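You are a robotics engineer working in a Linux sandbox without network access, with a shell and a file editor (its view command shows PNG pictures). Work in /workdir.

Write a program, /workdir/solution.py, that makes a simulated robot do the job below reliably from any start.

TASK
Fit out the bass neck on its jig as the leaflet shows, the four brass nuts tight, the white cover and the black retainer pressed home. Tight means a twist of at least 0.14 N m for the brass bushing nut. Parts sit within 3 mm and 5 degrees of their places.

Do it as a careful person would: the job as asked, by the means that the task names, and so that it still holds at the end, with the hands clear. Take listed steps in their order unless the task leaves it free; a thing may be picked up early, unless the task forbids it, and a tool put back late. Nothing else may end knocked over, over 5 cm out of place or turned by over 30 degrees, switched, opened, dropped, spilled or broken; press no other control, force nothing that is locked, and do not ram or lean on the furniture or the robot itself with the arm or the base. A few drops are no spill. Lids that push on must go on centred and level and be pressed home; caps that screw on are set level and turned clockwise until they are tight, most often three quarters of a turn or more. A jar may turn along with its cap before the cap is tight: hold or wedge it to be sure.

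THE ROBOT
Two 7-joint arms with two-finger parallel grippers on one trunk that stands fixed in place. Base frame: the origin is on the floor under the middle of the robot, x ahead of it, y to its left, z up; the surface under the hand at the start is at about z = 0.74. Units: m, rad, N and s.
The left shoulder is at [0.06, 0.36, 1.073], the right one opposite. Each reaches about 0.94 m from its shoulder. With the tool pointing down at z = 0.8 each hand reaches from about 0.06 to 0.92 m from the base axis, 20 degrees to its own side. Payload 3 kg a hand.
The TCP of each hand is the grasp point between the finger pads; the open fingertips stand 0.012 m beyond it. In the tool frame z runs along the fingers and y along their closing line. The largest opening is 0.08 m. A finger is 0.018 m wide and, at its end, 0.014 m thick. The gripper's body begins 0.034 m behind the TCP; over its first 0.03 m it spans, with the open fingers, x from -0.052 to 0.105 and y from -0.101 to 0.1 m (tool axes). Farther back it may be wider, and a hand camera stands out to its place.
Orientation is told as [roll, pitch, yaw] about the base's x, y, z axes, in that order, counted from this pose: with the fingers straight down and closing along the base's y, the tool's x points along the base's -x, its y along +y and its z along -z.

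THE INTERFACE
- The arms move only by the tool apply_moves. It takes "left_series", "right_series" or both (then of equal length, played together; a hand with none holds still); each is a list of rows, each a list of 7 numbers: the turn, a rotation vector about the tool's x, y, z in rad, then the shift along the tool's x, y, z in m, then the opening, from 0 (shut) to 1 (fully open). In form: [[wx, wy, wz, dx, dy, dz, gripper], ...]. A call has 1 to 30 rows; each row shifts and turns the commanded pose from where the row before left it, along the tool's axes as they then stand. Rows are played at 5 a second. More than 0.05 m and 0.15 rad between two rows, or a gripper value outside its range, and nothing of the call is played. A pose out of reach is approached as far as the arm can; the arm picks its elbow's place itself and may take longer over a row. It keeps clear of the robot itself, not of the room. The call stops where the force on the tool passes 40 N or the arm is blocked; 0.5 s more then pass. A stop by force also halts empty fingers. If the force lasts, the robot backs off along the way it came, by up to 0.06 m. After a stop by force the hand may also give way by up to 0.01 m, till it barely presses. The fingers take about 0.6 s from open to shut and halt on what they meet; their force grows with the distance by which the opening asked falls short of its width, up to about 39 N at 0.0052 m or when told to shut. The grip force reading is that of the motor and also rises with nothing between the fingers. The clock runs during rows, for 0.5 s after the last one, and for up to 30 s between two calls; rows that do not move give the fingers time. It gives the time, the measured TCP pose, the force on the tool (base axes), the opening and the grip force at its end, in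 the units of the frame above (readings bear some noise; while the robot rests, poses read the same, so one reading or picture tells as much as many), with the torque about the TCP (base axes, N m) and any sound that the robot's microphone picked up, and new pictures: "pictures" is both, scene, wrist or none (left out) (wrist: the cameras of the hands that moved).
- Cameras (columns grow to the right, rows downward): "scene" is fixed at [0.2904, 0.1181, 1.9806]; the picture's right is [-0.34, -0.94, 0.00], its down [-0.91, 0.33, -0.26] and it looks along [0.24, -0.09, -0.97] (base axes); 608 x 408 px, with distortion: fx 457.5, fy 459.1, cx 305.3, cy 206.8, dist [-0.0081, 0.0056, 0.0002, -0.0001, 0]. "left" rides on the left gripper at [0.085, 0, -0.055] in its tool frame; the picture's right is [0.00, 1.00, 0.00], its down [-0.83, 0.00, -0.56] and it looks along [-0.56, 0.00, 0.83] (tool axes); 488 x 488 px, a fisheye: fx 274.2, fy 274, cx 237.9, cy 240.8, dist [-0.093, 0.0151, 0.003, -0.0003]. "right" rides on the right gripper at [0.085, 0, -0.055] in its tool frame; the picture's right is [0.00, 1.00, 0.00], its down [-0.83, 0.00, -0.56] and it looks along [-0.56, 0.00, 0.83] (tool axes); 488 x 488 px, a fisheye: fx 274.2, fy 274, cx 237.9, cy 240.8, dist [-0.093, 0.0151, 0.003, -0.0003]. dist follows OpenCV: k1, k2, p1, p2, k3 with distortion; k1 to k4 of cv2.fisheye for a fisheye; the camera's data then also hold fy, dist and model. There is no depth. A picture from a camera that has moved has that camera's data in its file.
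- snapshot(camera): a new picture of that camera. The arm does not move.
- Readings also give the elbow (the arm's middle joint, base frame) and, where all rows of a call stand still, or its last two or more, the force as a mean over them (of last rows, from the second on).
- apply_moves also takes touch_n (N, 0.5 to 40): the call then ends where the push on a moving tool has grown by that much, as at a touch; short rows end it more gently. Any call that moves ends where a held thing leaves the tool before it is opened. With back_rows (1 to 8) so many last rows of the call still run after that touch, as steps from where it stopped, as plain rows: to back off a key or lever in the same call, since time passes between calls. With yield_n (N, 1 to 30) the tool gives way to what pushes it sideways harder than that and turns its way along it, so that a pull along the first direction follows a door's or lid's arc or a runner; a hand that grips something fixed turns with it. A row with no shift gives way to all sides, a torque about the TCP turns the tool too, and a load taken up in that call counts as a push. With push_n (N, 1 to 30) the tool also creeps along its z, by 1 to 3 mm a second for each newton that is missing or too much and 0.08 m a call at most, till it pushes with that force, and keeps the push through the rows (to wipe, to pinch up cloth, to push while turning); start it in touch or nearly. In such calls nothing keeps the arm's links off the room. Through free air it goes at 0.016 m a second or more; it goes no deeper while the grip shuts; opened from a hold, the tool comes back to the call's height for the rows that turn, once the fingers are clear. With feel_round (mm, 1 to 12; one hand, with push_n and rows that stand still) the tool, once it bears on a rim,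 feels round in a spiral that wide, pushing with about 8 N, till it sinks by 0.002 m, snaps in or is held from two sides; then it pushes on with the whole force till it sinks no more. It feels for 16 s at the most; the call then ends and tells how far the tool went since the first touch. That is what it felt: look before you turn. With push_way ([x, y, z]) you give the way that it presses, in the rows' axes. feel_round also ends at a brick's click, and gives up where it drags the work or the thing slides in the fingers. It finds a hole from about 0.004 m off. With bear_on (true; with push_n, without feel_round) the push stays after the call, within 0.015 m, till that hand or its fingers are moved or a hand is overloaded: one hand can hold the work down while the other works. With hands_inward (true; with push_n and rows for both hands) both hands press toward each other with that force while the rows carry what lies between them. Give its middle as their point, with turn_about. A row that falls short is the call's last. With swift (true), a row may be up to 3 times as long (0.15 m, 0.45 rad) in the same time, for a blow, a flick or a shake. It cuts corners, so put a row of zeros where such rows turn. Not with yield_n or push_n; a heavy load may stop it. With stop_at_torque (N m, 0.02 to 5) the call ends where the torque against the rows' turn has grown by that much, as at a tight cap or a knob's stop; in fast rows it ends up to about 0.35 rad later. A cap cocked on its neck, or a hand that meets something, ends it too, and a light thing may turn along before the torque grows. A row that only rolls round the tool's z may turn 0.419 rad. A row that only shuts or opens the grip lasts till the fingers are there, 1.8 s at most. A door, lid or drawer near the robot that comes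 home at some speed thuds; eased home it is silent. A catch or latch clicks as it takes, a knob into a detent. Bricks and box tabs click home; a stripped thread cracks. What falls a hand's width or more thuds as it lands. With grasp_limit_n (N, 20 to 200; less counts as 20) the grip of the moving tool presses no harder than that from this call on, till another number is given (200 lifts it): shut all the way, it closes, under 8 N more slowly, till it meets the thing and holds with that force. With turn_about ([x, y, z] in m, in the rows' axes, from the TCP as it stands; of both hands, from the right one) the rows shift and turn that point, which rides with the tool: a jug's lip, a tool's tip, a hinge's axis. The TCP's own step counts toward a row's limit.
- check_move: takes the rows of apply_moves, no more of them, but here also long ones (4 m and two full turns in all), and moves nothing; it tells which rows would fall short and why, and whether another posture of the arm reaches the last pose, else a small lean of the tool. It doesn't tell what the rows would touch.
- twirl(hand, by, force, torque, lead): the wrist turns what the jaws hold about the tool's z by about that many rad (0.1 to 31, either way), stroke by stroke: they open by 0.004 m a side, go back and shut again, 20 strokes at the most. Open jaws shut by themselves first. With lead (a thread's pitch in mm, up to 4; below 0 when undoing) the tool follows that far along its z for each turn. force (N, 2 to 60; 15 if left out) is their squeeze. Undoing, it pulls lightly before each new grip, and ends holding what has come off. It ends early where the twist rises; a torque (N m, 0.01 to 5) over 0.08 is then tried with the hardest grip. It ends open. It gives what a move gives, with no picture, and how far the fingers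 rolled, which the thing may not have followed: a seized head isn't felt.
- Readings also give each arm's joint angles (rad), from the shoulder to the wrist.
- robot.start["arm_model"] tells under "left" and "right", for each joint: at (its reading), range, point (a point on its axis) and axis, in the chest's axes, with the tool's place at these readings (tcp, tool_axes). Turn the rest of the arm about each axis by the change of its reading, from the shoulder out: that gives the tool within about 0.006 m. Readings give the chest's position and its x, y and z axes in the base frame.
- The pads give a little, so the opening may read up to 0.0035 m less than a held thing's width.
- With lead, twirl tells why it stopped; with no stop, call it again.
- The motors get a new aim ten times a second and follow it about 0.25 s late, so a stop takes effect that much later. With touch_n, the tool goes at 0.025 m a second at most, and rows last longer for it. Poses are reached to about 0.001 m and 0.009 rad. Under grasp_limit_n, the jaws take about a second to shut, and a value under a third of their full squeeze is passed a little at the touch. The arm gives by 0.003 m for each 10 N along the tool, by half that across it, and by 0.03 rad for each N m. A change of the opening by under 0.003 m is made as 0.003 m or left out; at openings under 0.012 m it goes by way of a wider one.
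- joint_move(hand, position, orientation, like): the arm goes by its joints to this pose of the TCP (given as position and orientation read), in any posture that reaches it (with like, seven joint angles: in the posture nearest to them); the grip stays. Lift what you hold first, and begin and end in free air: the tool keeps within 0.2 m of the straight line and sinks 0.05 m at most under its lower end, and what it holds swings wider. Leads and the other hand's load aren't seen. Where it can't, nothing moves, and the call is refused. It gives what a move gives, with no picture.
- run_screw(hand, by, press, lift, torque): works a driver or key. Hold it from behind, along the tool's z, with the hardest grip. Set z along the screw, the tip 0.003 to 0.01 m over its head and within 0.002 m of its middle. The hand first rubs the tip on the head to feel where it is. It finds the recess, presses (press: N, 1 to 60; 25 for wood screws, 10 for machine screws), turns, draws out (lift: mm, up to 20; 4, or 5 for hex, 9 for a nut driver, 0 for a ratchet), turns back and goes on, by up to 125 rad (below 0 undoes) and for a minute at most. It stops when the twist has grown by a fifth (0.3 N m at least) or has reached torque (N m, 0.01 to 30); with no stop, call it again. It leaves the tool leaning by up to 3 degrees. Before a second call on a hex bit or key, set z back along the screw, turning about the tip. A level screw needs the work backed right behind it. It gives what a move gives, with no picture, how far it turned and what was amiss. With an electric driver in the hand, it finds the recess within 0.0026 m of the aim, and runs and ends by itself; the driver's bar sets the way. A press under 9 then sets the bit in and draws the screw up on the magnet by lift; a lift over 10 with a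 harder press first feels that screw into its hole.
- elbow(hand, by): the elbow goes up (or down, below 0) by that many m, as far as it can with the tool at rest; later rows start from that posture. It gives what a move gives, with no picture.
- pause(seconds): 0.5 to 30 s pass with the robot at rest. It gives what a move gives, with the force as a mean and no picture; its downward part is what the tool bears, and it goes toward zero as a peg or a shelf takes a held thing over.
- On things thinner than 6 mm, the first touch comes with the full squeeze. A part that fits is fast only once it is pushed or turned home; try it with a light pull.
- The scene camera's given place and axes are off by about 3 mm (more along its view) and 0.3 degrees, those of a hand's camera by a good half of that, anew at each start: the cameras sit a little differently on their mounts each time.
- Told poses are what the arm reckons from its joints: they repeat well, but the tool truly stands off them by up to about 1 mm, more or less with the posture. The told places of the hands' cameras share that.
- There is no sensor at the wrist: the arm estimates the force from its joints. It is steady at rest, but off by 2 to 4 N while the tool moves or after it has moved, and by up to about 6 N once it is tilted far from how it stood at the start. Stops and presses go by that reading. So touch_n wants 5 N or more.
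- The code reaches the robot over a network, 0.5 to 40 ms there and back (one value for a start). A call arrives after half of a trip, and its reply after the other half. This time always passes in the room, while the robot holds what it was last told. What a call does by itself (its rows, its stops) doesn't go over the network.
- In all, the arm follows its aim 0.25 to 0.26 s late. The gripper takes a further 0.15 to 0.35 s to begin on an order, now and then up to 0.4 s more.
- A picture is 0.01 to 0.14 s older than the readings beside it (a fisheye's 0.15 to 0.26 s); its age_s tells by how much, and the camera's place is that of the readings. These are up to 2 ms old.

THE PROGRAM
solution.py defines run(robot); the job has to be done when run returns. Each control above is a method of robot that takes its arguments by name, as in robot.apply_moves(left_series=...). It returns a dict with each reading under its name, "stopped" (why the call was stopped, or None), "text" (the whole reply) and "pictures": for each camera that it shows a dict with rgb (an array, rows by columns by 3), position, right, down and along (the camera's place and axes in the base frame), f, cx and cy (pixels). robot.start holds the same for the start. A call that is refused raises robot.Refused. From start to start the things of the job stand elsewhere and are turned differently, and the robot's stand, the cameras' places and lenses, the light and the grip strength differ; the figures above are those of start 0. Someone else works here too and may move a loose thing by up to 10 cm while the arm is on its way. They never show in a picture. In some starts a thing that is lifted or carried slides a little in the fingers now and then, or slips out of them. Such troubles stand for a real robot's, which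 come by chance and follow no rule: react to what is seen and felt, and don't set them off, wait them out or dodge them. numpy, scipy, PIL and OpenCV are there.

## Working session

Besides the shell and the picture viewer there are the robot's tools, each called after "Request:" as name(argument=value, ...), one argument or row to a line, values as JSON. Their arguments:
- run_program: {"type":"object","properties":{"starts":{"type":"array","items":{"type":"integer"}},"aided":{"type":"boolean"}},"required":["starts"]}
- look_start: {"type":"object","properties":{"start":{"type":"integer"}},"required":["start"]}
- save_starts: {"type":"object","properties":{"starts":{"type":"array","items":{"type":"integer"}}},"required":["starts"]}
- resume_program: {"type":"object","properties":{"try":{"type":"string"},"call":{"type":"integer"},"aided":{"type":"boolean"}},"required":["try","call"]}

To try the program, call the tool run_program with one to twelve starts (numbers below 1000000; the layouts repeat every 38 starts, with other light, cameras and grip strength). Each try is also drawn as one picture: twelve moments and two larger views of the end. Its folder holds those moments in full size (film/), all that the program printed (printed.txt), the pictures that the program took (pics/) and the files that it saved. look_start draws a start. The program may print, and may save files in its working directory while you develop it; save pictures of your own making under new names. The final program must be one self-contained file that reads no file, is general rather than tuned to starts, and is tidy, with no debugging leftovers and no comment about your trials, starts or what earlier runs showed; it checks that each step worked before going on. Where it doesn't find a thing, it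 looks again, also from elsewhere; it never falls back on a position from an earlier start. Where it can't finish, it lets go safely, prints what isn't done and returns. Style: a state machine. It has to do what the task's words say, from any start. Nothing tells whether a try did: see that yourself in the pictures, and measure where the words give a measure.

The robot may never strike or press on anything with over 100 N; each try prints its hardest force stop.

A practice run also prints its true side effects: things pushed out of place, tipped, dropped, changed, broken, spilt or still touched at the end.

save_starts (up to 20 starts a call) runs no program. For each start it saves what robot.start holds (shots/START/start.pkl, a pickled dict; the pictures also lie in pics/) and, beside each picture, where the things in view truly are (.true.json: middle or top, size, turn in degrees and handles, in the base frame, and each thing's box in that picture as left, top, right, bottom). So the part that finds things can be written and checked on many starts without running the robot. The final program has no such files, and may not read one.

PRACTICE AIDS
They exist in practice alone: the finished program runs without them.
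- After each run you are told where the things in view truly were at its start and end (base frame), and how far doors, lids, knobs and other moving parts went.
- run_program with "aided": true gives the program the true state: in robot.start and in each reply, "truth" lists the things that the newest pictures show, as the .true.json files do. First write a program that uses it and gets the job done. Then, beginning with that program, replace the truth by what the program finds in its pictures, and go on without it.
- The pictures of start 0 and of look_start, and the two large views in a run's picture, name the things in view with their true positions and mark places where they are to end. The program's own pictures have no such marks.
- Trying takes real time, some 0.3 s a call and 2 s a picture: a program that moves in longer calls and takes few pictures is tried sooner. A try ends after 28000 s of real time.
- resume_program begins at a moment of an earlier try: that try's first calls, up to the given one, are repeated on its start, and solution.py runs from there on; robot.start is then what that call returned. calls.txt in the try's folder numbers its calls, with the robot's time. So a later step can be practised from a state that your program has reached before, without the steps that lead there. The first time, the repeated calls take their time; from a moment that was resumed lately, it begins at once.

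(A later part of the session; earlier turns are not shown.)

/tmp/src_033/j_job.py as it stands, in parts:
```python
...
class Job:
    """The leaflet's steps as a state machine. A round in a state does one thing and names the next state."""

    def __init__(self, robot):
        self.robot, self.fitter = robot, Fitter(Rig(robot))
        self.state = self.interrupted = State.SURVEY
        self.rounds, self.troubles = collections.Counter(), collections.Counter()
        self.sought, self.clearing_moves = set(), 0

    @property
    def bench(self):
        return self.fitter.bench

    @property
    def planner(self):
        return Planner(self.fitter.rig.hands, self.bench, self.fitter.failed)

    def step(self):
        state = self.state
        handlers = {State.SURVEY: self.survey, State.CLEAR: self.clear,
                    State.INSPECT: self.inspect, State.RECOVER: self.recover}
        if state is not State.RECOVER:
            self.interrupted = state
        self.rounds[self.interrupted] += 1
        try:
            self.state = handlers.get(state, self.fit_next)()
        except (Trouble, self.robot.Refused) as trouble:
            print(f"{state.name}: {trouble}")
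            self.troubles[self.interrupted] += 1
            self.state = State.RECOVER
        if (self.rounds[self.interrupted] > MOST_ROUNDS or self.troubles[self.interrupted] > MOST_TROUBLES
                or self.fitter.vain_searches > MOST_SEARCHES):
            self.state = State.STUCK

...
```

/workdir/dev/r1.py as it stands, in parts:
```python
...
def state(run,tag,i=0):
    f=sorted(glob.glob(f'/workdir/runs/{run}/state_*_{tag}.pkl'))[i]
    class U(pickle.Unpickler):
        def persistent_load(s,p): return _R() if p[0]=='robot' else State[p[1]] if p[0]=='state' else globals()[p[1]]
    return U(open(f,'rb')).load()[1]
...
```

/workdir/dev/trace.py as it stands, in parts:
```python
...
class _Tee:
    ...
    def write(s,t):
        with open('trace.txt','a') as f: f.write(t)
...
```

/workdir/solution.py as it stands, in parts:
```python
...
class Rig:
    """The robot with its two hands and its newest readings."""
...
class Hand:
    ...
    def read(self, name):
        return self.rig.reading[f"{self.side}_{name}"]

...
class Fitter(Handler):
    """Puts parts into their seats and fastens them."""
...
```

```bash
cd /workdir; sed -n 297,301p src/h_bench.py; cat src/a_geometry.py | head -60; cat src/d_hand.py
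```

```text
    def out_of_corner(self, part, room):
        """A drag for a part that cannot be gripped, or None. Sweeping comes first where pressing is slanted or has failed."""
        pressed = self.dragged(part, room)
        if pressed and pressed.tool[2, 2] < -0.8 and len(self.shunned(part)) < 2:
"""Fits out a bass neck on its jig in the leaflet's order: machine heads, neck, washers, nuts, bone nut, retainer, cover.

Everything is found by fitting the edges of simple models of the kit to the pictures of the hand cameras. A planner
chooses hand and grip for each part, every step is checked by sight or touch, and Job, at the end, is the state machine.
"""
import collections
import contextlib
import copy
import enum
import functools
import itertools
import math

import cv2
import numpy as np
from scipy import ndimage, optimize, spatial
from scipy.spatial.transform import Rotation

MM = 0.001
UP = np.array([0.0, 0.0, 1.0])
FINGERS_DOWN = np.diag([-1.0, 1.0, -1.0])


# ---------------------------------------------------------------- poses (4 x 4 matrices)

def turn(vector):
    return Rotation.from_rotvec(vector).as_matrix()


def turn_vector(matrix):
    return Rotation.from_matrix(matrix[:3, :3]).as_rotvec()


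def pose(place=(0, 0, 0), axes=None, yaw=0.0):
    result = np.eye(4)
    result[:3, :3] = turn(UP * yaw) if axes is None else axes
    result[:3, 3] = place
    return result


def inverse(a):
    return pose(-a[:3, :3].T @ a[:3, 3], a[:3, :3].T)


def apply(a, points):
    return np.asarray(points, float) @ a[:3, :3].T + a[:3, 3]


def shifted(a, by):
    return pose(a[:3, 3] + by, a[:3, :3])


def nudged(a, step):
    """The pose shifted by step[:3] and turned about its own origin by step[3:], both in outer axes."""
    return pose(a[:3, 3] + step[:3], turn(step[3:6]) @ a[:3, :3])


def step_between(a, b):
    """The step by which nudged() takes a to b."""
    return np.r_[b[:3, 3] - a[:3, 3], turn_vector(b[:3, :3] @ a[:3, :3].T)]


# ---------------------------------------------------------------- the robot

class Trouble(Exception):
    """A step did not work out."""


class Rig:
    """The robot with its two hands and its newest readings."""

    def __init__(self, robot):
        self.robot, self.reading = robot, robot.start
        self.left, self.right = Hand(self, "left"), Hand(self, "right")
        self.hands = (self.right, self.left)

    def other(self, hand):
        return self.left if hand is self.right else self.right

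    def play(self, series, pictures="none", **options):
        """Plays each hand's rows; tells whether they ran to their end."""
        length = max(len(rows) for rows in series.values())
        for first in range(0, length, 30):
            last = min(first + 30, length)
            parts = {hand.side + "_series": (rows + [[0.0] * 6 + rows[-1][6:]] * length)[first:last]
                     for hand, rows in series.items()}
            self.reading = self.robot.apply_moves(pictures=pictures if last == length else "none", **parts, **options)
            if self.reading["stopped"] or "out of reach" in self.reading["text"]:
                for hand in series:
                    hand.aim = hand.pose
                return False
        return True

    def go(self, targets, speed=0.24, rest=0, **options):
        """Moves the hands to their targets together; tells whether they got there without a stop."""
        count = max(hand.rows_needed(hand.aim, target, speed) for hand, target in targets.items())
        series = {hand: hand.rows(hand.aim, target, count) + [hand.row()] * rest for hand, target in targets.items()}
        return self.play(series, **options) and all([hand.arrive(target) for hand, target in targets.items()])


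class Hand:
    """One arm with its gripper and camera.

    aim is the pose that its motors are taken to aim at. mount is how its camera truly sits, bias how far the tool's
    reading is off from what the camera's place tells, and offset brings that place into accord with the other hand's.
    """

    def __init__(self, rig, side):
        self.rig, self.side, self.sign = rig, side, 1 if side == "left" else -1
        self.shoulder = np.array([0.06, 0.36 * self.sign, 1.073])
        self.parking = pose([0.38, 0.55 * self.sign, 1.05], pointing())
        self.mount, self.bias, self.offset, self.tint = np.eye(4), np.zeros(6), np.zeros(3), None
        self.aim, self.opening, self.easy_posture = self.pose, self.width, list(self.read("joint angles"))

    def read(self, name):
        return self.rig.reading[f"{self.side}_{name}"]

    @property
    def pose(self):
        axes = Rotation.from_euler("xyz", self.read("orientation")).as_matrix() @ FINGERS_DOWN
        return nudged(pose(self.read("position"), axes), self.bias)

    @property
    def width(self):
        return self.read("width")

    @property
    def last_joint(self):
        """The last joint's angle, counted clockwise as seen from the wrist."""
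        return -self.sign * self.read("joint angles")[6]

    @property
    def last_joint_range(self):
        return np.sort(-self.sign * np.array(self.rig.robot.start["arm_model"][self.side]["range"][6]))

    @property
    def extent(self):
        """How far out from its shoulder the tool stands."""
        return np.linalg.norm((self.pose[:3, 3] - self.shoulder)[:2])

    @property
    def is_parked(self):
        return gap(self.aim, self.parking)[0] < 20 * MM

    @property
    def is_wound_up(self):
        """Whether the upper arm has turned far from its usual posture, for which the camera was set right."""
        return abs(self.read("joint angles")[2]) > 1.4

    def bearing(self, tools):
        return np.arctan2(tools[..., 1, 3] - self.shoulder[1], tools[..., 0, 3] - self.shoulder[0])

    def wrist(self, tools):
        """How far the last joint stands from the middle of its range at these poses."""
        return wrap(yaw_of(tools[..., :3, :3] @ FINGERS_DOWN) - self.bearing(tools) + self.sign * math.pi / 4)

    def spare_reach(self, tools):
        """How much farther the arm could both stretch and fold at these poses."""
        way = tools[..., :3, 2]
        arm = tools[..., :3, 3] - 0.21 * way - self.shoulder
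        span = np.hypot((arm * way).sum(-1), np.linalg.norm(np.cross(arm, way), axis=-1) - 0.088)
        return np.minimum(0.719 - span, np.linalg.norm(arm[..., :2], axis=-1) - 0.29)

    def strain(self, tools):
        """How awkward these poses are for the arm; infinite where it cannot take them.

        With the tool leaning far, the forearm shares the last joint's turn.
        """
        lean, bearing, spare = np.arccos(np.clip(-tools[..., 2, 2], -1, 1)), self.bearing(tools), self.spare_reach(tools)
        sideways = tools[..., 1, 2] * np.cos(bearing) - tools[..., 0, 2] * np.sin(bearing)
        wrist = np.abs(self.wrist(tools)) + 0.8 * np.abs(sideways)
        cost = 1.5 * lean + 0.05 * wrist + np.maximum(wrist - 2, 0) + 1.6 * np.maximum(1 - spare / (35 * MM), 0)
        return np.where((lean < 1.1) & (wrist < np.where(lean > 0.75, 3, 2.65)) & (spare > 6 * MM), cost, np.inf)

    def drawn_in(self, tool, by):
        """The pose, moved level toward the shoulder."""
        return shifted(tool, by * unit((self.shoulder - tool[:3, 3]) * [1, 1, 0]))

    def swing(self, start, end):
        """The turn from one pose to the other: about the vertical, the way that the wrist allows, and the rest."""
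        yaw = self.wrist(end) - self.wrist(start) + self.bearing(end) - self.bearing(start)
        return yaw, turn_vector(start[:3, :3].T @ turn(-UP * yaw) @ end[:3, :3])

    def rows_needed(self, start, end, speed):
        yaw, rest = self.swing(start, end)
        return max(1, math.ceil(gap(start, end)[0] * 5 / speed), math.ceil((abs(yaw) + np.linalg.norm(rest)) / 0.145))

    def between(self, start, end, count):
        """The poses that cut the way from start to end into so many steps."""
        yaw, rest = self.swing(start, end)
        return [pose(start[:3, 3] + share * (end - start)[:3, 3],
                     turn(UP * yaw * share) @ start[:3, :3] @ turn(rest * share))
                for share in np.linspace(0, 1, count + 1)]

    def row(self, roll=0.0, ahead=0.0):
        return [0.0, 0.0, float(roll), 0.0, 0.0, float(ahead), float(np.clip(self.opening / WIDE_OPEN, 0, 1))]

    def rows(self, start, end, count):
        steps = [inverse(a) @ b for a, b in itertools.pairwise(self.between(start, end, count))]
        return [turn_vector(step).tolist() + step[:3, 3].tolist() + self.row()[6:] for step in steps]

    def arrive(self, target):
        """Takes in where the tool has come to rest; tells whether that is at the target."""
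        far, turned = gap(self.pose, target)
        near = far < 8 * MM and turned < 0.08
        self.aim = nudged(target, 0.4 * step_between(target, self.pose)) if near else self.pose
        return near

    def go(self, target, speed=0.24, **options):
        return self.rig.go({self: target}, speed, **options)

    def follow(self, stations, speed=0.24, rest=0, **options):
        """Moves through several poses in one go, with a short halt at each corner."""
        rows = []
        for start, end in itertools.pairwise([self.aim] + stations):
            rows += [self.row()] * bool(rows) + self.rows(start, end, self.rows_needed(start, end, speed))
        return self.rig.play({self: rows + [self.row()] * rest}, **options) and self.arrive(stations[-1])

    def land(self, target, tolerance):
        """Comes to the target, anew if need be, till the tool stands within the tolerance sideways."""
        arrived = self.go(target, 0.08, rest=1)
        for _ in range(5):
            miss = step_between(target, self.pose)
            if not arrived or np.linalg.norm(miss[:2]) < tolerance and np.linalg.norm(miss[3:]) < 0.012:
                break
            arrived = self.follow([shifted(target, np.array([1.5, 1.5, 3]) * MM), target], rest=1)
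        return arrived

    def ease_to(self, target, force=7, speed=0.025):
        """Moves gently till the tool is at the target or bears on something; tells how far short it is held up."""
        way = unit((target - self.pose)[:3, 3])
        for _ in range(3):
            before = self.pose
            free = self.go(target, speed, touch_n=force)
            short, gone = (target - self.pose)[:3, 3] @ way, gap(self.pose, before)[0]
            if short < 0.6 * MM or not free and min(short, gone) < 2.5 * MM:
                break
        return 0.0 if free else short

    def push_down(self, force, rows, **options):
        """Plays the rows while pressing straight down with that force."""
        self.rig.play({self: rows}, push_n=force, push_way=(-self.pose[2, :3]).tolist(), **options)
        self.aim = self.pose

    def roll(self, angle, step, ahead=0.0, **options):
        """Turns the last joint (clockwise seen from the wrist) in rows of that step; tells whether nothing stopped it."""
        count = max(1, math.ceil(abs(angle) / step))
        done = self.rig.play({self: [self.row(angle / count, ahead / count)] * count}, **options)
        self.aim = self.pose
        return done

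    def unwind(self):
        """Takes the arm by its joints to the parking place, in a posture like the one it began with."""
        with contextlib.suppress(self.rig.robot.Refused):
            self.rig.reading = self.rig.robot.joint_move(hand=self.side, position=self.parking[:3, 3].tolist(),
                                                         orientation=[0.0, 0.0, 0.0], like=self.easy_posture)
        self.aim = self.pose

    def set_opening(self, width, **options):
        self.opening = width
        return self.rig.play({self: [self.row()]}, **options)

    def look(self):
        """A picture of the hand's camera, whose told place also shows how far the tool's reading is off."""
        self.rig.play({self: [self.row()]}, pictures="wrist")
        shot = self.rig.reading["pictures"][self.side]
        self.tint = table_tint(shot["rgb"]) if self.tint is None else self.tint
        picture = Picture(shot, self.width, self.mount, self.offset, self.tint)
        change = step_between(self.pose, picture.tool)
        self.bias, self.aim = self.bias + change, nudged(self.aim, change)
        return picture


def camera_on(spot, distance, yaw=0.0, pitch=0.0):
    """The tool's pose at which its camera looks straight at the spot."""
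    axes = pointing(yaw, pitch)
    return pose(spot - axes @ (CAMERA_SEAT[:3, 3] + distance * CAMERA_SEAT[:3, 2]), axes)
```

```bash
cd /workdir; grep -n "#" solution.py | grep -v "^\S*# -----" | cut -c1-170 | head -90; grep -n -i "start\b\|trial\|earlier\|debug\|open(\|pickle\|truth\|import" solution.py | cut -c1-140
```

```text
198:# Jig and neck: the origin lies between the four posts, on the top face; x points to the headstock's tip.
219:# The parts board: the origin lies in the middle of its top face. The leaflet's lies at the right end of its foot.
225:# Loose parts: the origin lies on the main axis, at the bottom.
252:# The palm, the box on its back, the camera and the wrist.
1197:# A pinch: the spot between the pads and their closing directions (degrees) in the part's frame, the width there, how
1198:# far the fingertips may reach past the spot (mm), a penalty, whether the part can be put in its seat that way, and by
1199:# how much the width may shrink as the part turns to the pads.
1219:# How a part is seated: how far above its final place it is let go (mm), how widely it is felt into place if it does not
1220:# go straight down (mm), with what force, and whether it has pegs, which may land on the headstock's face.
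1226:# How far a part may lean (rad) when it is set down, and still right itself.
1229:# A grip: the tool's pose in the part's frame, the width, a penalty, whether it serves for seating, and the pinch's give.
1374:# The poses at which the right and the left hand meet, tip to tip, to pass a part on.
1600:# How a part gets on: the pick, the put (with the other hand if it is passed on), and the seat or None for a free spot.
1602:# How a part is dragged out of a tight place: by which hand, from which pose, with which opening, and how far.
1780:# The heights (mm) above their final places at which parts may stand in their seats.
1782:# The share of its edges that has to show for a part to count as seated; less will do once it was felt to be fast.
2018:# How a part may have slipped in the fingers: across them, along them, or swinging. For each the shifts along the tool's
2019:# x and z (mm) and the turns about its y (degrees) to try, and how far a fit may then go in these three.
2251:# The tries at a seat: shifts along the tool's x and y (mm) and a turn about the vertical.
6:import collections
7:import contextlib
8:import copy
9:import enum
10:import functools
11:import itertools
12:import math
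14:import cv2
15:import numpy as np
16:from scipy import ndimage, optimize, spatial
17:from scipy.spatial.transform import Rotation
444:        self.robot, self.reading = robot, robot.start
505:        return np.sort(-self.sign * np.array(self.rig.robot.start["arm_model"][self.side]["range"][6]))
550:    def swing(self, start, end):
552:        yaw = self.wrist(end) - self.wrist(start) + self.bearing(end) - self.bearing(start)
553:        return yaw, turn_vector(start[:3, :3].T @ turn(-UP * yaw) @ end[:3, :3])
555:    def rows_needed(self, start, end, speed):
556:        yaw, rest = self.swing(start, end)
557:        return max(1, math.ceil(gap(start, end)[0] * 5 / speed), math.ceil((abs(yaw) + np.linalg.norm(rest)) / 0.145))
559:    def between(self, start, end, count):
560:        """The poses that cut the way from start to end into so many steps."""
561:        yaw, rest = self.swing(start, end)
562:        return [pose(start[:3, 3] + share * (end - start)[:3, 3],
563:                     turn(UP * yaw * share) @ start[:3, :3] @ turn(rest * share))
569:    def rows(self, start, end, count):
570:        steps = [inverse(a) @ b for a, b in itertools.pairwise(self.between(start, end, count))]
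586:        for start, end in itertools.pairwise([self.aim] + stations):
587:            rows += [self.row()] * bool(rows) + self.rows(start, end, self.rows_needed(start, end, speed))
2184:        start, before = hand.pose, part.middle
2188:            rows = hand.rows(start, shifted(start, drag.shift), math.ceil(np.linalg.norm(drag.shift) / (6 * MM)))
2190:        part.place = shifted(part.place, (hand.pose - start)[:3, 3] * [1, 1, 0])
2195:            self.failed.append(start)
2431:            start, gripped = hand.last_joint, 16 * MM < hand.width < 23 * MM
2433:            turns += (hand.last_joint - start) / (2 * math.pi)
```

```bash
cd /workdir; python3 - <<'E'
p='src/h_bench.py'; s=open(p).read()
s=s.replace('"""A drag for a part that cannot be gripped, or None. Sweeping comes first where pressing is slanted or has failed."""',
 '"""A drag for a part that cannot be gripped, or None. Where a press would slant or has failed, a sweep comes first."""'.replace("A drag for a part that cannot be gripped, or None. Where a press would slant or has failed, a sweep comes first.","A drag for a part that cannot be gripped, or None; rather a sweep where a press would slant or has failed."))
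open(p,'w').write(s)
p='src/j_job.py'; s=open(p).read()
s=s.replace('''    """The leaflet's steps as a state machine. A round in a state does one thing and names the next state."""

    def __init__(self, robot):
        self.robot, self.fitter = robot, Fitter(Rig(robot))
''','''    """The leaflet's steps as a state machine. A round in a state does one thing and names the next state.

    A step that fails, a call that is refused and a fit that breaks down on a poor picture all lead to RECOVER.
    """

    def __init__(self, robot):
        self.fitter, self.mishaps = Fitter(Rig(robot)), (Trouble, robot.Refused, ValueError, IndexError)
''')
assert s.count("except (Trouble, self.robot.Refused) as trouble:")==2
s=s.replace("except (Trouble, self.robot.Refused) as trouble:","except self.mishaps as trouble:")
open(p,'w').write(s)
E
grep -n "self.robot" src/j_job.py; awk 'length>125 {print FILENAME": "FNR}' src/*.py; dev/build.sh; python3 -c "
import solution; print('ok')"; cp -r src /tmp/src_034; cp solution.py /tmp/solution_034.py; df -h /workdir | tail -1; du -sh runs
```

```text
2625 solution.py
ok
/dev/vda        252G   15G   67G  18% /
13G	runs
```

Request:
run_program(
  starts=[225,200,201,202,203,204,205,206],
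)

```text
start 225: the program ran to its end; ended at 1472 s after 817 calls; force stops 1, the hardest at 40 N; side effects: none; picture: runs/034_start225/film.png
truly, at the start (base frame, m): machine head middle [0.523, -0.22, 0.767], turned -64.0 degrees; machine head middle [0.657, -0.421, 0.767], turned 25.0 degrees; machine head middle [0.535, -0.135, 0.767], turned -156.0 degrees; machine head middle [0.56, -0.344, 0.767], turned -85.0 degrees; bass neck middle [0.523, 0.307, 0.753], turned -87.0 degrees; headstock washer middle [0.675, -0.177, 0.757], turned -90.0 degrees; headstock washer middle [0.675, -0.229, 0.757], turned -90.0 degrees; headstock washer middle [0.675, -0.281, 0.757], turned -90.0 degrees; headstock washer middle [0.675, -0.333, 0.757], turned -90.0 degrees; bone string nut middle [0.81, 0.115, 0.746], turned 19.0 degrees; brass bushing nut middle [0.882, -0.348, 0.744], turned -89.0 degrees; brass bushing nut middle [0.6, -0.162, 0.744], turned -56.0 degrees; brass bushing nut middle [0.875, -0.221, 0.744], turned 149.0 degrees; brass bushing nut middle [0.858, -0.388, 0.744], turned -140.0 degrees; truss rod cover middle [0.924, -0.229, 0.745], turned 177.0 degrees; round string retainer middle [0.783, -0.364, 0.758], turned -74.0 degrees
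truly, at the end (base frame, m): machine head middle [0.668, 0.006, 0.797], turned 89.0 degrees; machine head middle [0.762, -0.06, 0.797], turned -91.0 degrees; machine head middle [0.762, 0.005, 0.797], turned -90.0 degrees; machine head middle [0.669, -0.06, 0.797], turned 90.0 degrees; bass neck middle [0.714, 0.266, 0.797], turned -90.0 degrees; bone string nut middle [0.715, 0.087, 0.811], turned 90.0 degrees; brass bushing nut middle [0.739, 0.005, 0.804], turned -44.0 degrees; brass bushing nut middle [0.739, -0.06, 0.804], turned -105.0 degrees; brass bushing nut middle [0.691, 0.005, 0.804], turned 180.0 degrees; brass bushing nut middle [0.691, -0.06, 0.804], turned -104.0 degrees; truss rod cover middle [0.715, 0.049, 0.798], turned -90.0 degrees; round string retainer middle [0.715, -0.027, 0.8], turned -165.0 degrees
WASHERS: the washer has slipped out of the fingers
RETAINER: the retainer is not where it was
The neck is fitted out.

start 200: the program ran to its end; ended at 1343 s after 736 calls; force stops 0; side effects: none; picture: runs/034_start200/film.png
truly, at the start (base frame, m): machine head middle [0.768, 0.03, 0.767], turned -131.0 degrees; machine head middle [0.474, -0.261, 0.767], turned 142.0 degrees; machine head middle [0.437, -0.139, 0.767], turned 170.0 degrees; machine head middle [0.667, -0.359, 0.767], turned -90.0 degrees; bass neck middle [0.504, 0.343, 0.753], turned -92.0 degrees; headstock washer middle [0.625, -0.077, 0.757], turned -90.0 degrees; headstock washer middle [0.625, -0.129, 0.757], turned -90.0 degrees; headstock washer middle [0.625, -0.181, 0.757], turned -90.0 degrees; headstock washer middle [0.625, -0.233, 0.757], turned -90.0 degrees; bone string nut middle [0.731, -0.036, 0.746], turned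 -103.0 degrees; brass bushing nut middle [0.547, -0.166, 0.744], turned -5.0 degrees; brass bushing nut middle [0.51, -0.081, 0.744], turned 4.0 degrees; brass bushing nut middle [0.852, -0.196, 0.744], turned -81.0 degrees; brass bushing nut middle [0.442, -0.062, 0.744], turned 17.0 degrees; truss rod cover middle [0.575, 0.041, 0.745], turned -90.0 degrees; round string retainer middle [0.791, -0.064, 0.75], turned 162.0 degrees
truly, at the end (base frame, m): machine head middle [0.618, 0.106, 0.797], turned 88.0 degrees; machine head middle [0.619, 0.04, 0.797], turned 90.0 degrees; machine head middle [0.712, 0.105, 0.797], turned -90.0 degrees; machine head middle [0.712, 0.04, 0.797], turned -92.0 degrees; bass neck middle [0.663, 0.366, 0.797], turned -90.0 degrees; headstock washer middle [0.641, 0.04, 0.8], turned -44.0 degrees; headstock washer middle [0.689, 0.105, 0.8], turned -29.0 degrees; headstock washer middle [0.689, 0.04, 0.8], turned -31.0 degrees; headstock washer middle [0.641, 0.105, 0.8], turned 34.0 degrees; bone string nut middle [0.665, 0.187, 0.811], turned -90.0 degrees; brass bushing nut middle [0.689, 0.105, 0.804], turned -43.0 degrees; brass bushing nut middle [0.689, 0.04, 0.804], turned -44.0 degrees; brass bushing nut middle [0.641, 0.105, 0.804], turned -46.0 degrees; brass bushing nut middle [0.641, 0.04, 0.804], turned -44.0 degrees; truss rod cover middle [0.665, 0.149, 0.798], turned -90.0 degrees; round string retainer middle [0.665, 0.072, 0.8], turned -151.0 degrees
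WASHERS: the washer has slipped out of the fingers
The neck is fitted out.

start 201: the program ran to its end; ended at 1203 s after 753 calls; force stops 0; side effects: none; picture: runs/034_start201/film.png
truly, at the start (base frame, m): machine head middle [0.537, -0.159, 0.767], turned 178.0 degrees; machine head middle [0.493, -0.42, 0.767], turned 133.0 degrees; machine head middle [0.498, -0.295, 0.767], turned 139.0 degrees; machine head middle [0.714, -0.468, 0.767], turned 88.0 degrees; bass neck middle [0.477, 0.306, 0.753], turned -91.0 degrees; headstock washer middle [0.612, -0.192, 0.757], turned -87.0 degrees; headstock washer middle [0.615, -0.244, 0.757], turned -87.0 degrees; headstock washer middle [0.618, -0.296, 0.757], turned -87.0 degrees; headstock washer middle [0.62, -0.348, 0.757], turned -87.0 degrees; bone string nut middle [0.558, -0.082, 0.746], turned -143.0 degrees; brass bushing nut middle [0.559, -0.034, 0.744], turned -151.0 degrees; brass bushing nut middle [0.436, -0.297, 0.744], turned -71.0 degrees; brass bushing nut middle [0.737, -0.296, 0.752], turned 130.0 degrees; brass bushing nut middle [0.795, 0.055, 0.744], turned 97.0 degrees; truss rod cover middle [0.822, -0.374, 0.745], turned -77.0 degrees; round string retainer middle [0.782, -0.041, 0.75], turned -133.0 degrees
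truly, at the end (base frame, m): machine head middle [0.712, -0.06, 0.797], turned -91.0 degrees; machine head middle [0.618, 0.005, 0.797], turned 89.0 degrees; machine head middle [0.618, -0.059, 0.797], turned 89.0 degrees; machine head middle [0.712, 0.005, 0.797], turned -91.0 degrees; bass neck middle [0.664, 0.266, 0.797], turned -90.0 degrees; headstock washer middle [0.689, -0.06, 0.8], turned -35.0 degrees; headstock washer middle [0.641, -0.06, 0.8], turned -38.0 degrees; headstock washer middle [0.641, 0.005, 0.8], turned -25.0 degrees; headstock washer middle [0.689, 0.005, 0.8], turned -28.0 degrees; bone string nut middle [0.665, 0.087, 0.811], turned -90.0 degrees; brass bushing nut middle [0.689, -0.06, 0.804], turned -104.0 degrees; brass bushing nut middle [0.689, 0.005, 0.804], turned -105.0 degrees; brass bushing nut middle [0.641, -0.06, 0.804], turned 76.0 degrees; brass bushing nut middle [0.641, 0.005, 0.804], turned 167.0 degrees; truss rod cover middle [0.665, 0.049, 0.798], turned -89.0 degrees; round string retainer middle [0.665, -0.027, 0.8], turned 135.0 degrees
The neck is fitted out.

start 202: the program ran to its end; ended at 1208 s after 728 calls; force stops 0; side effects: none; picture: runs/034_start202/film.png
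truly, at the start (base frame, m): machine head middle [0.428, -0.094, 0.767], turned -90.0 degrees; machine head middle [0.444, -0.182, 0.767], turned -96.0 degrees; machine head middle [0.415, -0.398, 0.767], turned 75.0 degrees; machine head middle [0.581, -0.424, 0.767], turned 136.0 degrees; bass neck middle [0.463, 0.321, 0.753], turned -91.0 degrees; headstock washer middle [0.575, -0.127, 0.757], turned -90.0 degrees; headstock washer middle [0.575, -0.179, 0.757], turned -90.0 degrees; headstock washer middle [0.575, -0.231, 0.757], turned -90.0 degrees; headstock washer middle [0.575, -0.283, 0.757], turned -90.0 degrees; bone string nut middle [0.441, -0.137, 0.746], turned -76.0 degrees; brass bushing nut middle [0.501, -0.337, 0.744], turned 119.0 degrees; brass bushing nut middle [0.834, -0.208, 0.744], turned -31.0 degrees; brass bushing nut middle [0.474, -0.276, 0.744], turned 10.0 degrees; brass bushing nut middle [0.754, -0.223, 0.744], turned 158.0 degrees; truss rod cover middle [0.712, 0.131, 0.745], turned 27.0 degrees; round string retainer middle [0.559, -0.067, 0.746], turned 66.0 degrees
truly, at the end (base frame, m): machine head middle [0.661, -0.01, 0.797], turned -90.0 degrees; machine head middle [0.569, -0.01, 0.797], turned 89.0 degrees; machine head middle [0.661, 0.055, 0.797], turned -90.0 degrees; machine head middle [0.568, 0.055, 0.797], turned 89.0 degrees; bass neck middle [0.614, 0.316, 0.797], turned -90.0 degrees; headstock washer middle [0.639, -0.01, 0.8], turned -38.0 degrees; headstock washer middle [0.591, -0.01, 0.8], turned -39.0 degrees; headstock washer middle [0.591, 0.055, 0.8], turned -21.0 degrees; headstock washer middle [0.639, 0.055, 0.8], turned -48.0 degrees; bone string nut middle [0.614, 0.137, 0.811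], turned -90.0 degrees; brass bushing nut middle [0.591, -0.01, 0.804], turned 136.0 degrees; brass bushing nut middle [0.591, 0.055, 0.804], turned -44.0 degrees; brass bushing nut middle [0.639, 0.055, 0.804], turned 16.0 degrees; brass bushing nut middle [0.639, -0.01, 0.804], turned 135.0 degrees; truss rod cover middle [0.615, 0.099, 0.798], turned -90.0 degrees; round string retainer middle [0.615, 0.022, 0.8], turned 81.0 degrees
NUTS: the brass nut is not where it was
The neck is fitted out.

start 203: the program ran to its end; ended at 1161 s after 709 calls; force stops 0; side effects: none; picture: runs/034_start203/film.png
truly, at the start (base frame, m): machine head middle [0.372, -0.182, 0.767], turned 31.0 degrees; machine head middle [0.362, -0.471, 0.767], turned 100.0 degrees; machine head middle [0.353, -0.26, 0.767], turned 103.0 degrees; machine head middle [0.415, -0.35, 0.767], turned -121.0 degrees; bass neck middle [0.402, 0.295, 0.753], turned -88.0 degrees; headstock washer middle [0.525, -0.177, 0.757], turned -90.0 degrees; headstock washer middle [0.525, -0.229, 0.757], turned -90.0 degrees; headstock washer middle [0.525, -0.281, 0.757], turned -90.0 degrees; headstock washer middle [0.525, -0.333, 0.757], turned -90.0 degrees; bone string nut middle [0.663, -0.202, 0.754], turned 165.0 degrees; brass bushing nut middle [0.662, -0.412, 0.744], turned 107.0 degrees; brass bushing nut middle [0.438, -0.198, 0.744], turned 113.0 degrees; brass bushing nut middle [0.681, -0.093, 0.744], turned -119.0 degrees; brass bushing nut middle [0.316, -0.398, 0.744], turned 127.0 degrees; truss rod cover middle [0.441, -0.143, 0.745], turned 121.0 degrees; round string retainer middle [0.494, -0.08, 0.75], turned 154.0 degrees
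truly, at the end (base frame, m): machine head middle [0.518, -0.059, 0.797], turned 89.0 degrees; machine head middle [0.519, 0.005, 0.797], turned 90.0 degrees; machine head middle [0.612, 0.005, 0.797], turned -91.0 degrees; machine head middle [0.611, -0.06, 0.797], turned -90.0 degrees; bass neck middle [0.564, 0.266, 0.797], turned -90.0 degrees; headstock washer middle [0.589, -0.06, 0.8], turned -39.0 degrees; headstock washer middle [0.541, -0.06, 0.8], turned -46.0 degrees; headstock washer middle [0.541, 0.005, 0.8], turned -37.0 degrees; headstock washer middle [0.589, 0.005, 0.8], turned -49.0 degrees; bone string nut middle [0.564, 0.087, 0.811], turned 90.0 degrees; brass bushing nut middle [0.541, -0.06, 0.804], turned 133.0 degrees; brass bushing nut middle [0.589, -0.06, 0.804], turned 73.0 degrees; brass bushing nut middle [0.589, 0.005, 0.804], turned -108.0 degrees; brass bushing nut middle [0.541, 0.005, 0.804], turned -166.0 degrees; truss rod cover middle [0.565, 0.049, 0.798], turned -90.0 degrees; round string retainer middle [0.565, -0.027, 0.8], turned -137.0 degrees
The neck is fitted out.

start 204: the program ran to its end; ended at 1246 s after 693 calls; force stops 0; side effects: none; picture: runs/034_start204/film.png
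truly, at the start (base frame, m): machine head middle [0.509, 0.059, 0.767], turned 179.0 degrees; machine head middle [0.485, -0.081, 0.767], turned -81.0 degrees; machine head middle [0.548, -0.416, 0.767], turned 24.0 degrees; machine head middle [0.457, -0.399, 0.767], turned -132.0 degrees; bass neck middle [0.426, 0.36, 0.753], turned -90.0 degrees; headstock washer middle [0.575, -0.127, 0.757], turned -90.0 degrees; headstock washer middle [0.575, -0.179, 0.757], turned -90.0 degrees; headstock washer middle [0.575, -0.231, 0.757], turned -90.0 degrees; headstock washer middle [0.575, -0.283, 0.757], turned -90.0 degrees; bone string nut middle [0.401, -0.273, 0.746], turned 38.0 degrees; brass bushing nut middle [0.72, -0.194, 0.749], turned -160.0 degrees; brass bushing nut middle [0.768, -0.232, 0.744], turned 4.0 degrees; brass bushing nut middle [0.403, -0.049, 0.744], turned 146.0 degrees; brass bushing nut middle [0.49, -0.174, 0.744], turned -142.0 degrees; truss rod cover middle [0.392, -0.209, 0.745], turned 171.0 degrees; round string retainer middle [0.479, -0.233, 0.75], turned 33.0 degrees
truly, at the end (base frame, m): machine head middle [0.568, 0.055, 0.797], turned 90.0 degrees; machine head middle [0.662, -0.01, 0.797], turned -90.0 degrees; machine head middle [0.569, -0.01, 0.797], turned 90.0 degrees; machine head middle [0.662, 0.055, 0.797], turned -90.0 degrees; bass neck middle [0.615, 0.316, 0.797], turned -90.0 degrees; headstock washer middle [0.639, -0.01, 0.8], turned -37.0 degrees; headstock washer middle [0.639, 0.055, 0.8], turned -41.0 degrees; headstock washer middle [0.591, 0.055, 0.8], turned -28.0 degrees; headstock washer middle [0.591, -0.01, 0.8], turned -36.0 degrees; bone string nut middle [0.614, 0.137, 0.811],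 turned -90.0 degrees; brass bushing nut middle [0.591, 0.055, 0.804], turned -117.0 degrees; brass bushing nut middle [0.591, -0.01, 0.804], turned 17.0 degrees; brass bushing nut middle [0.639, 0.055, 0.804], turned 78.0 degrees; brass bushing nut middle [0.639, -0.01, 0.804], turned -161.0 degrees; truss rod cover middle [0.615, 0.099, 0.798], turned -90.0 degrees; round string retainer middle [0.615, 0.022, 0.8], turned 37.0 degrees
COVER: the cover does not lie in its seat as it should
The neck is fitted out.

start 205: the program ran to its end; ended at 1973 s after 937 calls; force stops 0; side effects: none; picture: runs/034_start205/film.png
truly, at the start (base frame, m): machine head middle [0.427, -0.03, 0.767], turned 60.0 degrees; machine head middle [0.459, -0.308, 0.767], turned 149.0 degrees; machine head middle [0.491, -0.115, 0.767], turned -142.0 degrees; machine head middle [0.44, -0.212, 0.767], turned -160.0 degrees; bass neck middle [0.456, 0.392, 0.753], turned -91.0 degrees; headstock washer middle [0.575, -0.077, 0.757], turned -90.0 degrees; headstock washer middle [0.575, -0.129, 0.757], turned -90.0 degrees; headstock washer middle [0.575, -0.181, 0.757], turned -90.0 degrees; headstock washer middle [0.575, -0.233, 0.757], turned -90.0 degrees; bone string nut middle [0.517, -0.313, 0.746], turned -178.0 degrees; brass bushing nut middle [0.785, -0.211, 0.744], turned 115.0 degrees; brass bushing nut middle [0.565, -0.359, 0.744], turned -47.0 degrees; brass bushing nut middle [0.746, -0.004, 0.744], turned 114.0 degrees; brass bushing nut middle [0.51, -0.017, 0.744], turned 145.0 degrees; truss rod cover middle [0.677, -0.21, 0.753], turned 129.0 degrees; round string retainer middle [0.707, 0.157, 0.75], turned 21.0 degrees
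truly, at the end (base frame, m): machine head middle [0.569, 0.04, 0.797], turned 90.0 degrees; machine head middle [0.569, 0.105, 0.797], turned 90.0 degrees; machine head middle [0.662, 0.04, 0.797], turned -90.0 degrees; machine head middle [0.662, 0.105, 0.797], turned -90.0 degrees; bass neck middle [0.614, 0.366, 0.797], turned -90.0 degrees; headstock washer middle [0.639, 0.04, 0.8], turned -34.0 degrees; headstock washer middle [0.591, 0.04, 0.8], turned -39.0 degrees; headstock washer middle [0.592, 0.105, 0.8], turned -15.0 degrees; headstock washer middle [0.639, 0.105, 0.8], turned -35.0 degrees; bone string nut middle [0.614, 0.187, 0.811], turned 90.0 degrees; brass bushing nut middle [0.639, 0.105, 0.804], turned 91.0 degrees; brass bushing nut middle [0.591, 0.04, 0.804], turned -39.0 degrees; brass bushing nut middle [0.591, 0.105, 0.804], turned 154.0 degrees; brass bushing nut middle [0.639, 0.04, 0.804], turned 140.0 degrees; truss rod cover middle [0.615, 0.149, 0.798], turned -90.0 degrees; round string retainer middle [0.615, 0.072, 0.8], turned -64.0 degrees
NECK: the neck has slipped out of the fingers
BONE_NUT: the bone nut is not where it was
BONE_NUT: the fingers did not shut on the bone nut as they should
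BONE_NUT: the fingers did not shut on the bone nut as they should
BONE_NUT: the bone nut is not where it was
BONE_NUT: the bone nut is not where it was
BONE_NUT: the fingers did not shut on the bone nut as they should
The neck is fitted out.

start 206: the program ran to its end; ended at 1047 s after 596 calls; force stops 0; side effects: none; picture: runs/034_start206/film.png
truly, at the start (base frame, m): machine head middle [0.478, 0.138, 0.767], turned -153.0 degrees; machine head middle [0.381, -0.393, 0.767], turned -33.0 degrees; machine head middle [0.44, -0.122, 0.767], turned 14.0 degrees; machine head middle [0.335, -0.154, 0.767], turned -12.0 degrees; bass neck middle [0.387, 0.324, 0.753], turned -90.0 degrees; headstock washer middle [0.525, -0.127, 0.757], turned -90.0 degrees; headstock washer middle [0.525, -0.179, 0.757], turned -90.0 degrees; headstock washer middle [0.525, -0.231, 0.757], turned -90.0 degrees; headstock washer middle [0.525, -0.283, 0.757], turned -90.0 degrees; bone string nut middle [0.609, -0.076, 0.746], turned -143.0 degrees; brass bushing nut middle [0.313, -0.015, 0.744], turned 43.0 degrees; brass bushing nut middle [0.814, -0.288, 0.744], turned -156.0 degrees; brass bushing nut middle [0.578, -0.265, 0.752], turned -90.0 degrees; brass bushing nut middle [0.388, -0.227, 0.744], turned 157.0 degrees; truss rod cover middle [0.629, -0.167, 0.753], turned -13.0 degrees; round string retainer middle [0.389, -0.161, 0.75], turned -153.0 degrees
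truly, at the end (base frame, m): machine head middle [0.611, -0.01, 0.797], turned -90.0 degrees; machine head middle [0.611, 0.055, 0.797], turned -90.0 degrees; machine head middle [0.518, -0.009, 0.797], turned 89.0 degrees; machine head middle [0.518, 0.055, 0.797], turned 90.0 degrees; bass neck middle [0.564, 0.316, 0.797], turned -90.0 degrees; headstock washer middle [0.589, -0.01, 0.8], turned -39.0 degrees; headstock washer middle [0.541, -0.01, 0.8], turned -53.0 degrees; headstock washer middle [0.541, 0.055, 0.8], turned -24.0 degrees; headstock washer middle [0.589, 0.055, 0.8], turned -22.0 degrees; bone string nut middle [0.564, 0.137, 0.811], turned 90.0 degrees; brass bushing nut middle [0.589, 0.055, 0.804], turned 31.0 degrees; brass bushing nut middle [0.541, 0.055, 0.804], turned -148.0 degrees; brass bushing nut middle [0.541, -0.01, 0.804], turned -104.0 degrees; brass bushing nut middle [0.589, -0.01, 0.804], turned 136.0 degrees; truss rod cover middle [0.565, 0.099, 0.798], turned -91.0 degrees; round string retainer middle [0.565, 0.022, 0.8], turned -153.0 degrees
The neck is fitted out.
```

View /workdir/runs/034_start225/film.png

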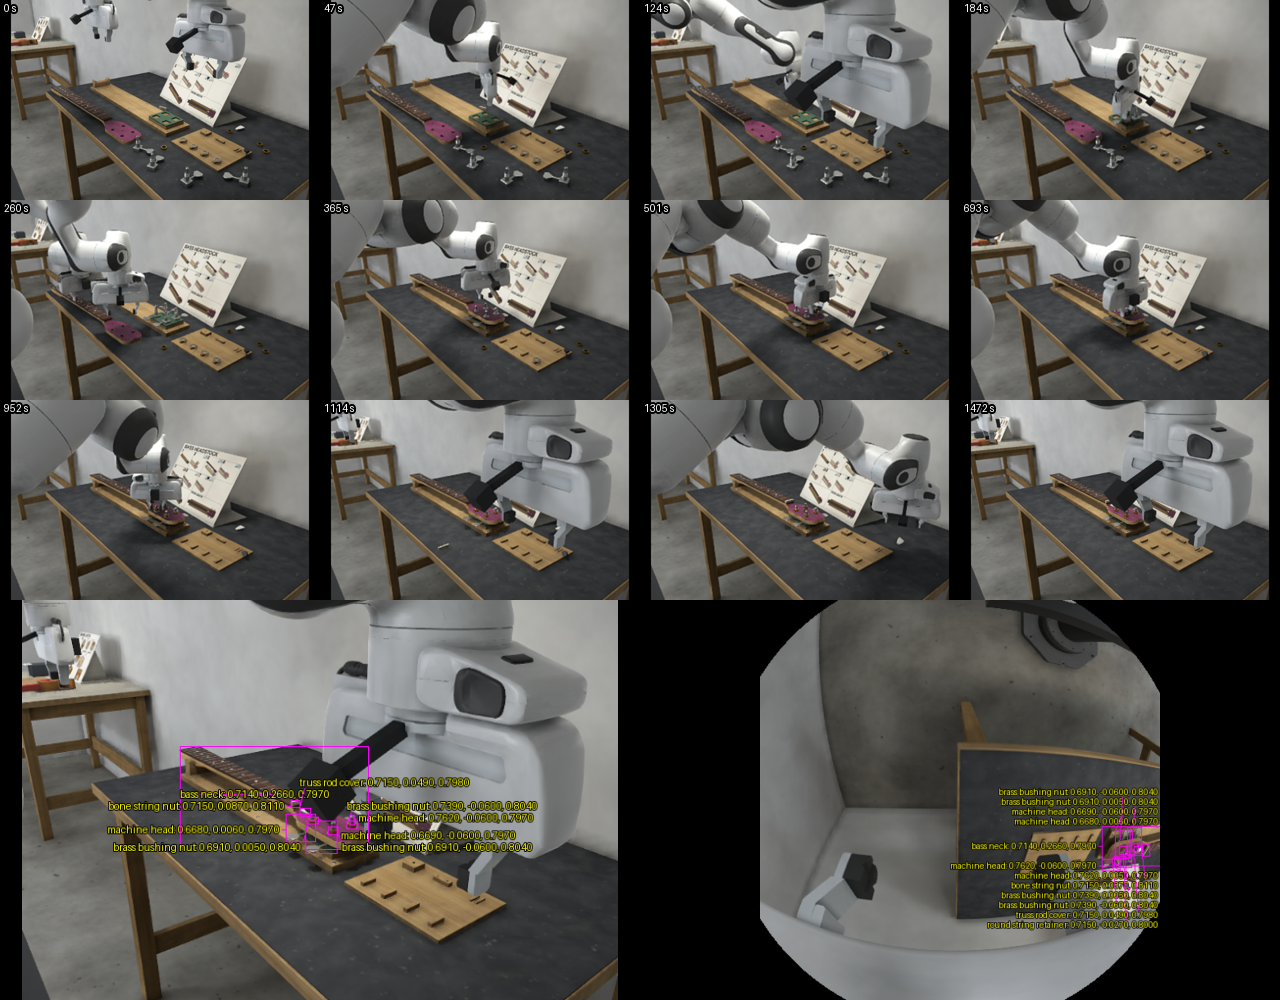

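```bash
cd /workdir; ls runs/034_start205 runs/034_start205/film; ls runs/034_start205/pics | wc -l; head -3 runs/034_start205/calls.txt | cut -c1-300; grep -n -i "limit at\|passed its" runs/034_start225/calls.txt | cut -c1-300; ls runs/034_start225/pics | tail -8
```

```text
runs/034_start205:
calls.txt
film
film.png
pics
printed.txt
solution.py

runs/034_start205/film:
00_0s.png
01_46s.png
02_123s.png
03_192s.png
04_324s.png
05_451s.png
06_689s.png
07_953s.png
08_1178s.png
09_1379s.png
10_1707s.png
11_1973s.png
502
1 1.9 s apply_moves
2 2.6 s apply_moves
3 3.4 s apply_moves
865_right.json
865_right.png
867_right.json
867_right.png
869_right.json
869_right.png
871_right.json
871_right.png
```

```bash
cd /workdir; python3 - <<'E'
from PIL import Image
import glob,re
rows=[]
for s in (225,204,205):
    fs=sorted(glob.glob(f'runs/034_start{s}/pics/*.png'), key=lambda f:int(re.findall(r'(\d+)_\w+\.png',f)[0]))[-3:]
    rows.append([Image.open(f).convert('RGB').crop((94,94,394,394)).resize((450,450),Image.LANCZOS) for f in fs])
im=Image.new('RGB',(1350,1350))
for i,r in enumerate(rows):
    for j,p in enumerate(r): im.paste(p,(450*j,450*i))
im.save('/tmp/end_034.png')
E
```

```text
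(no output)
```

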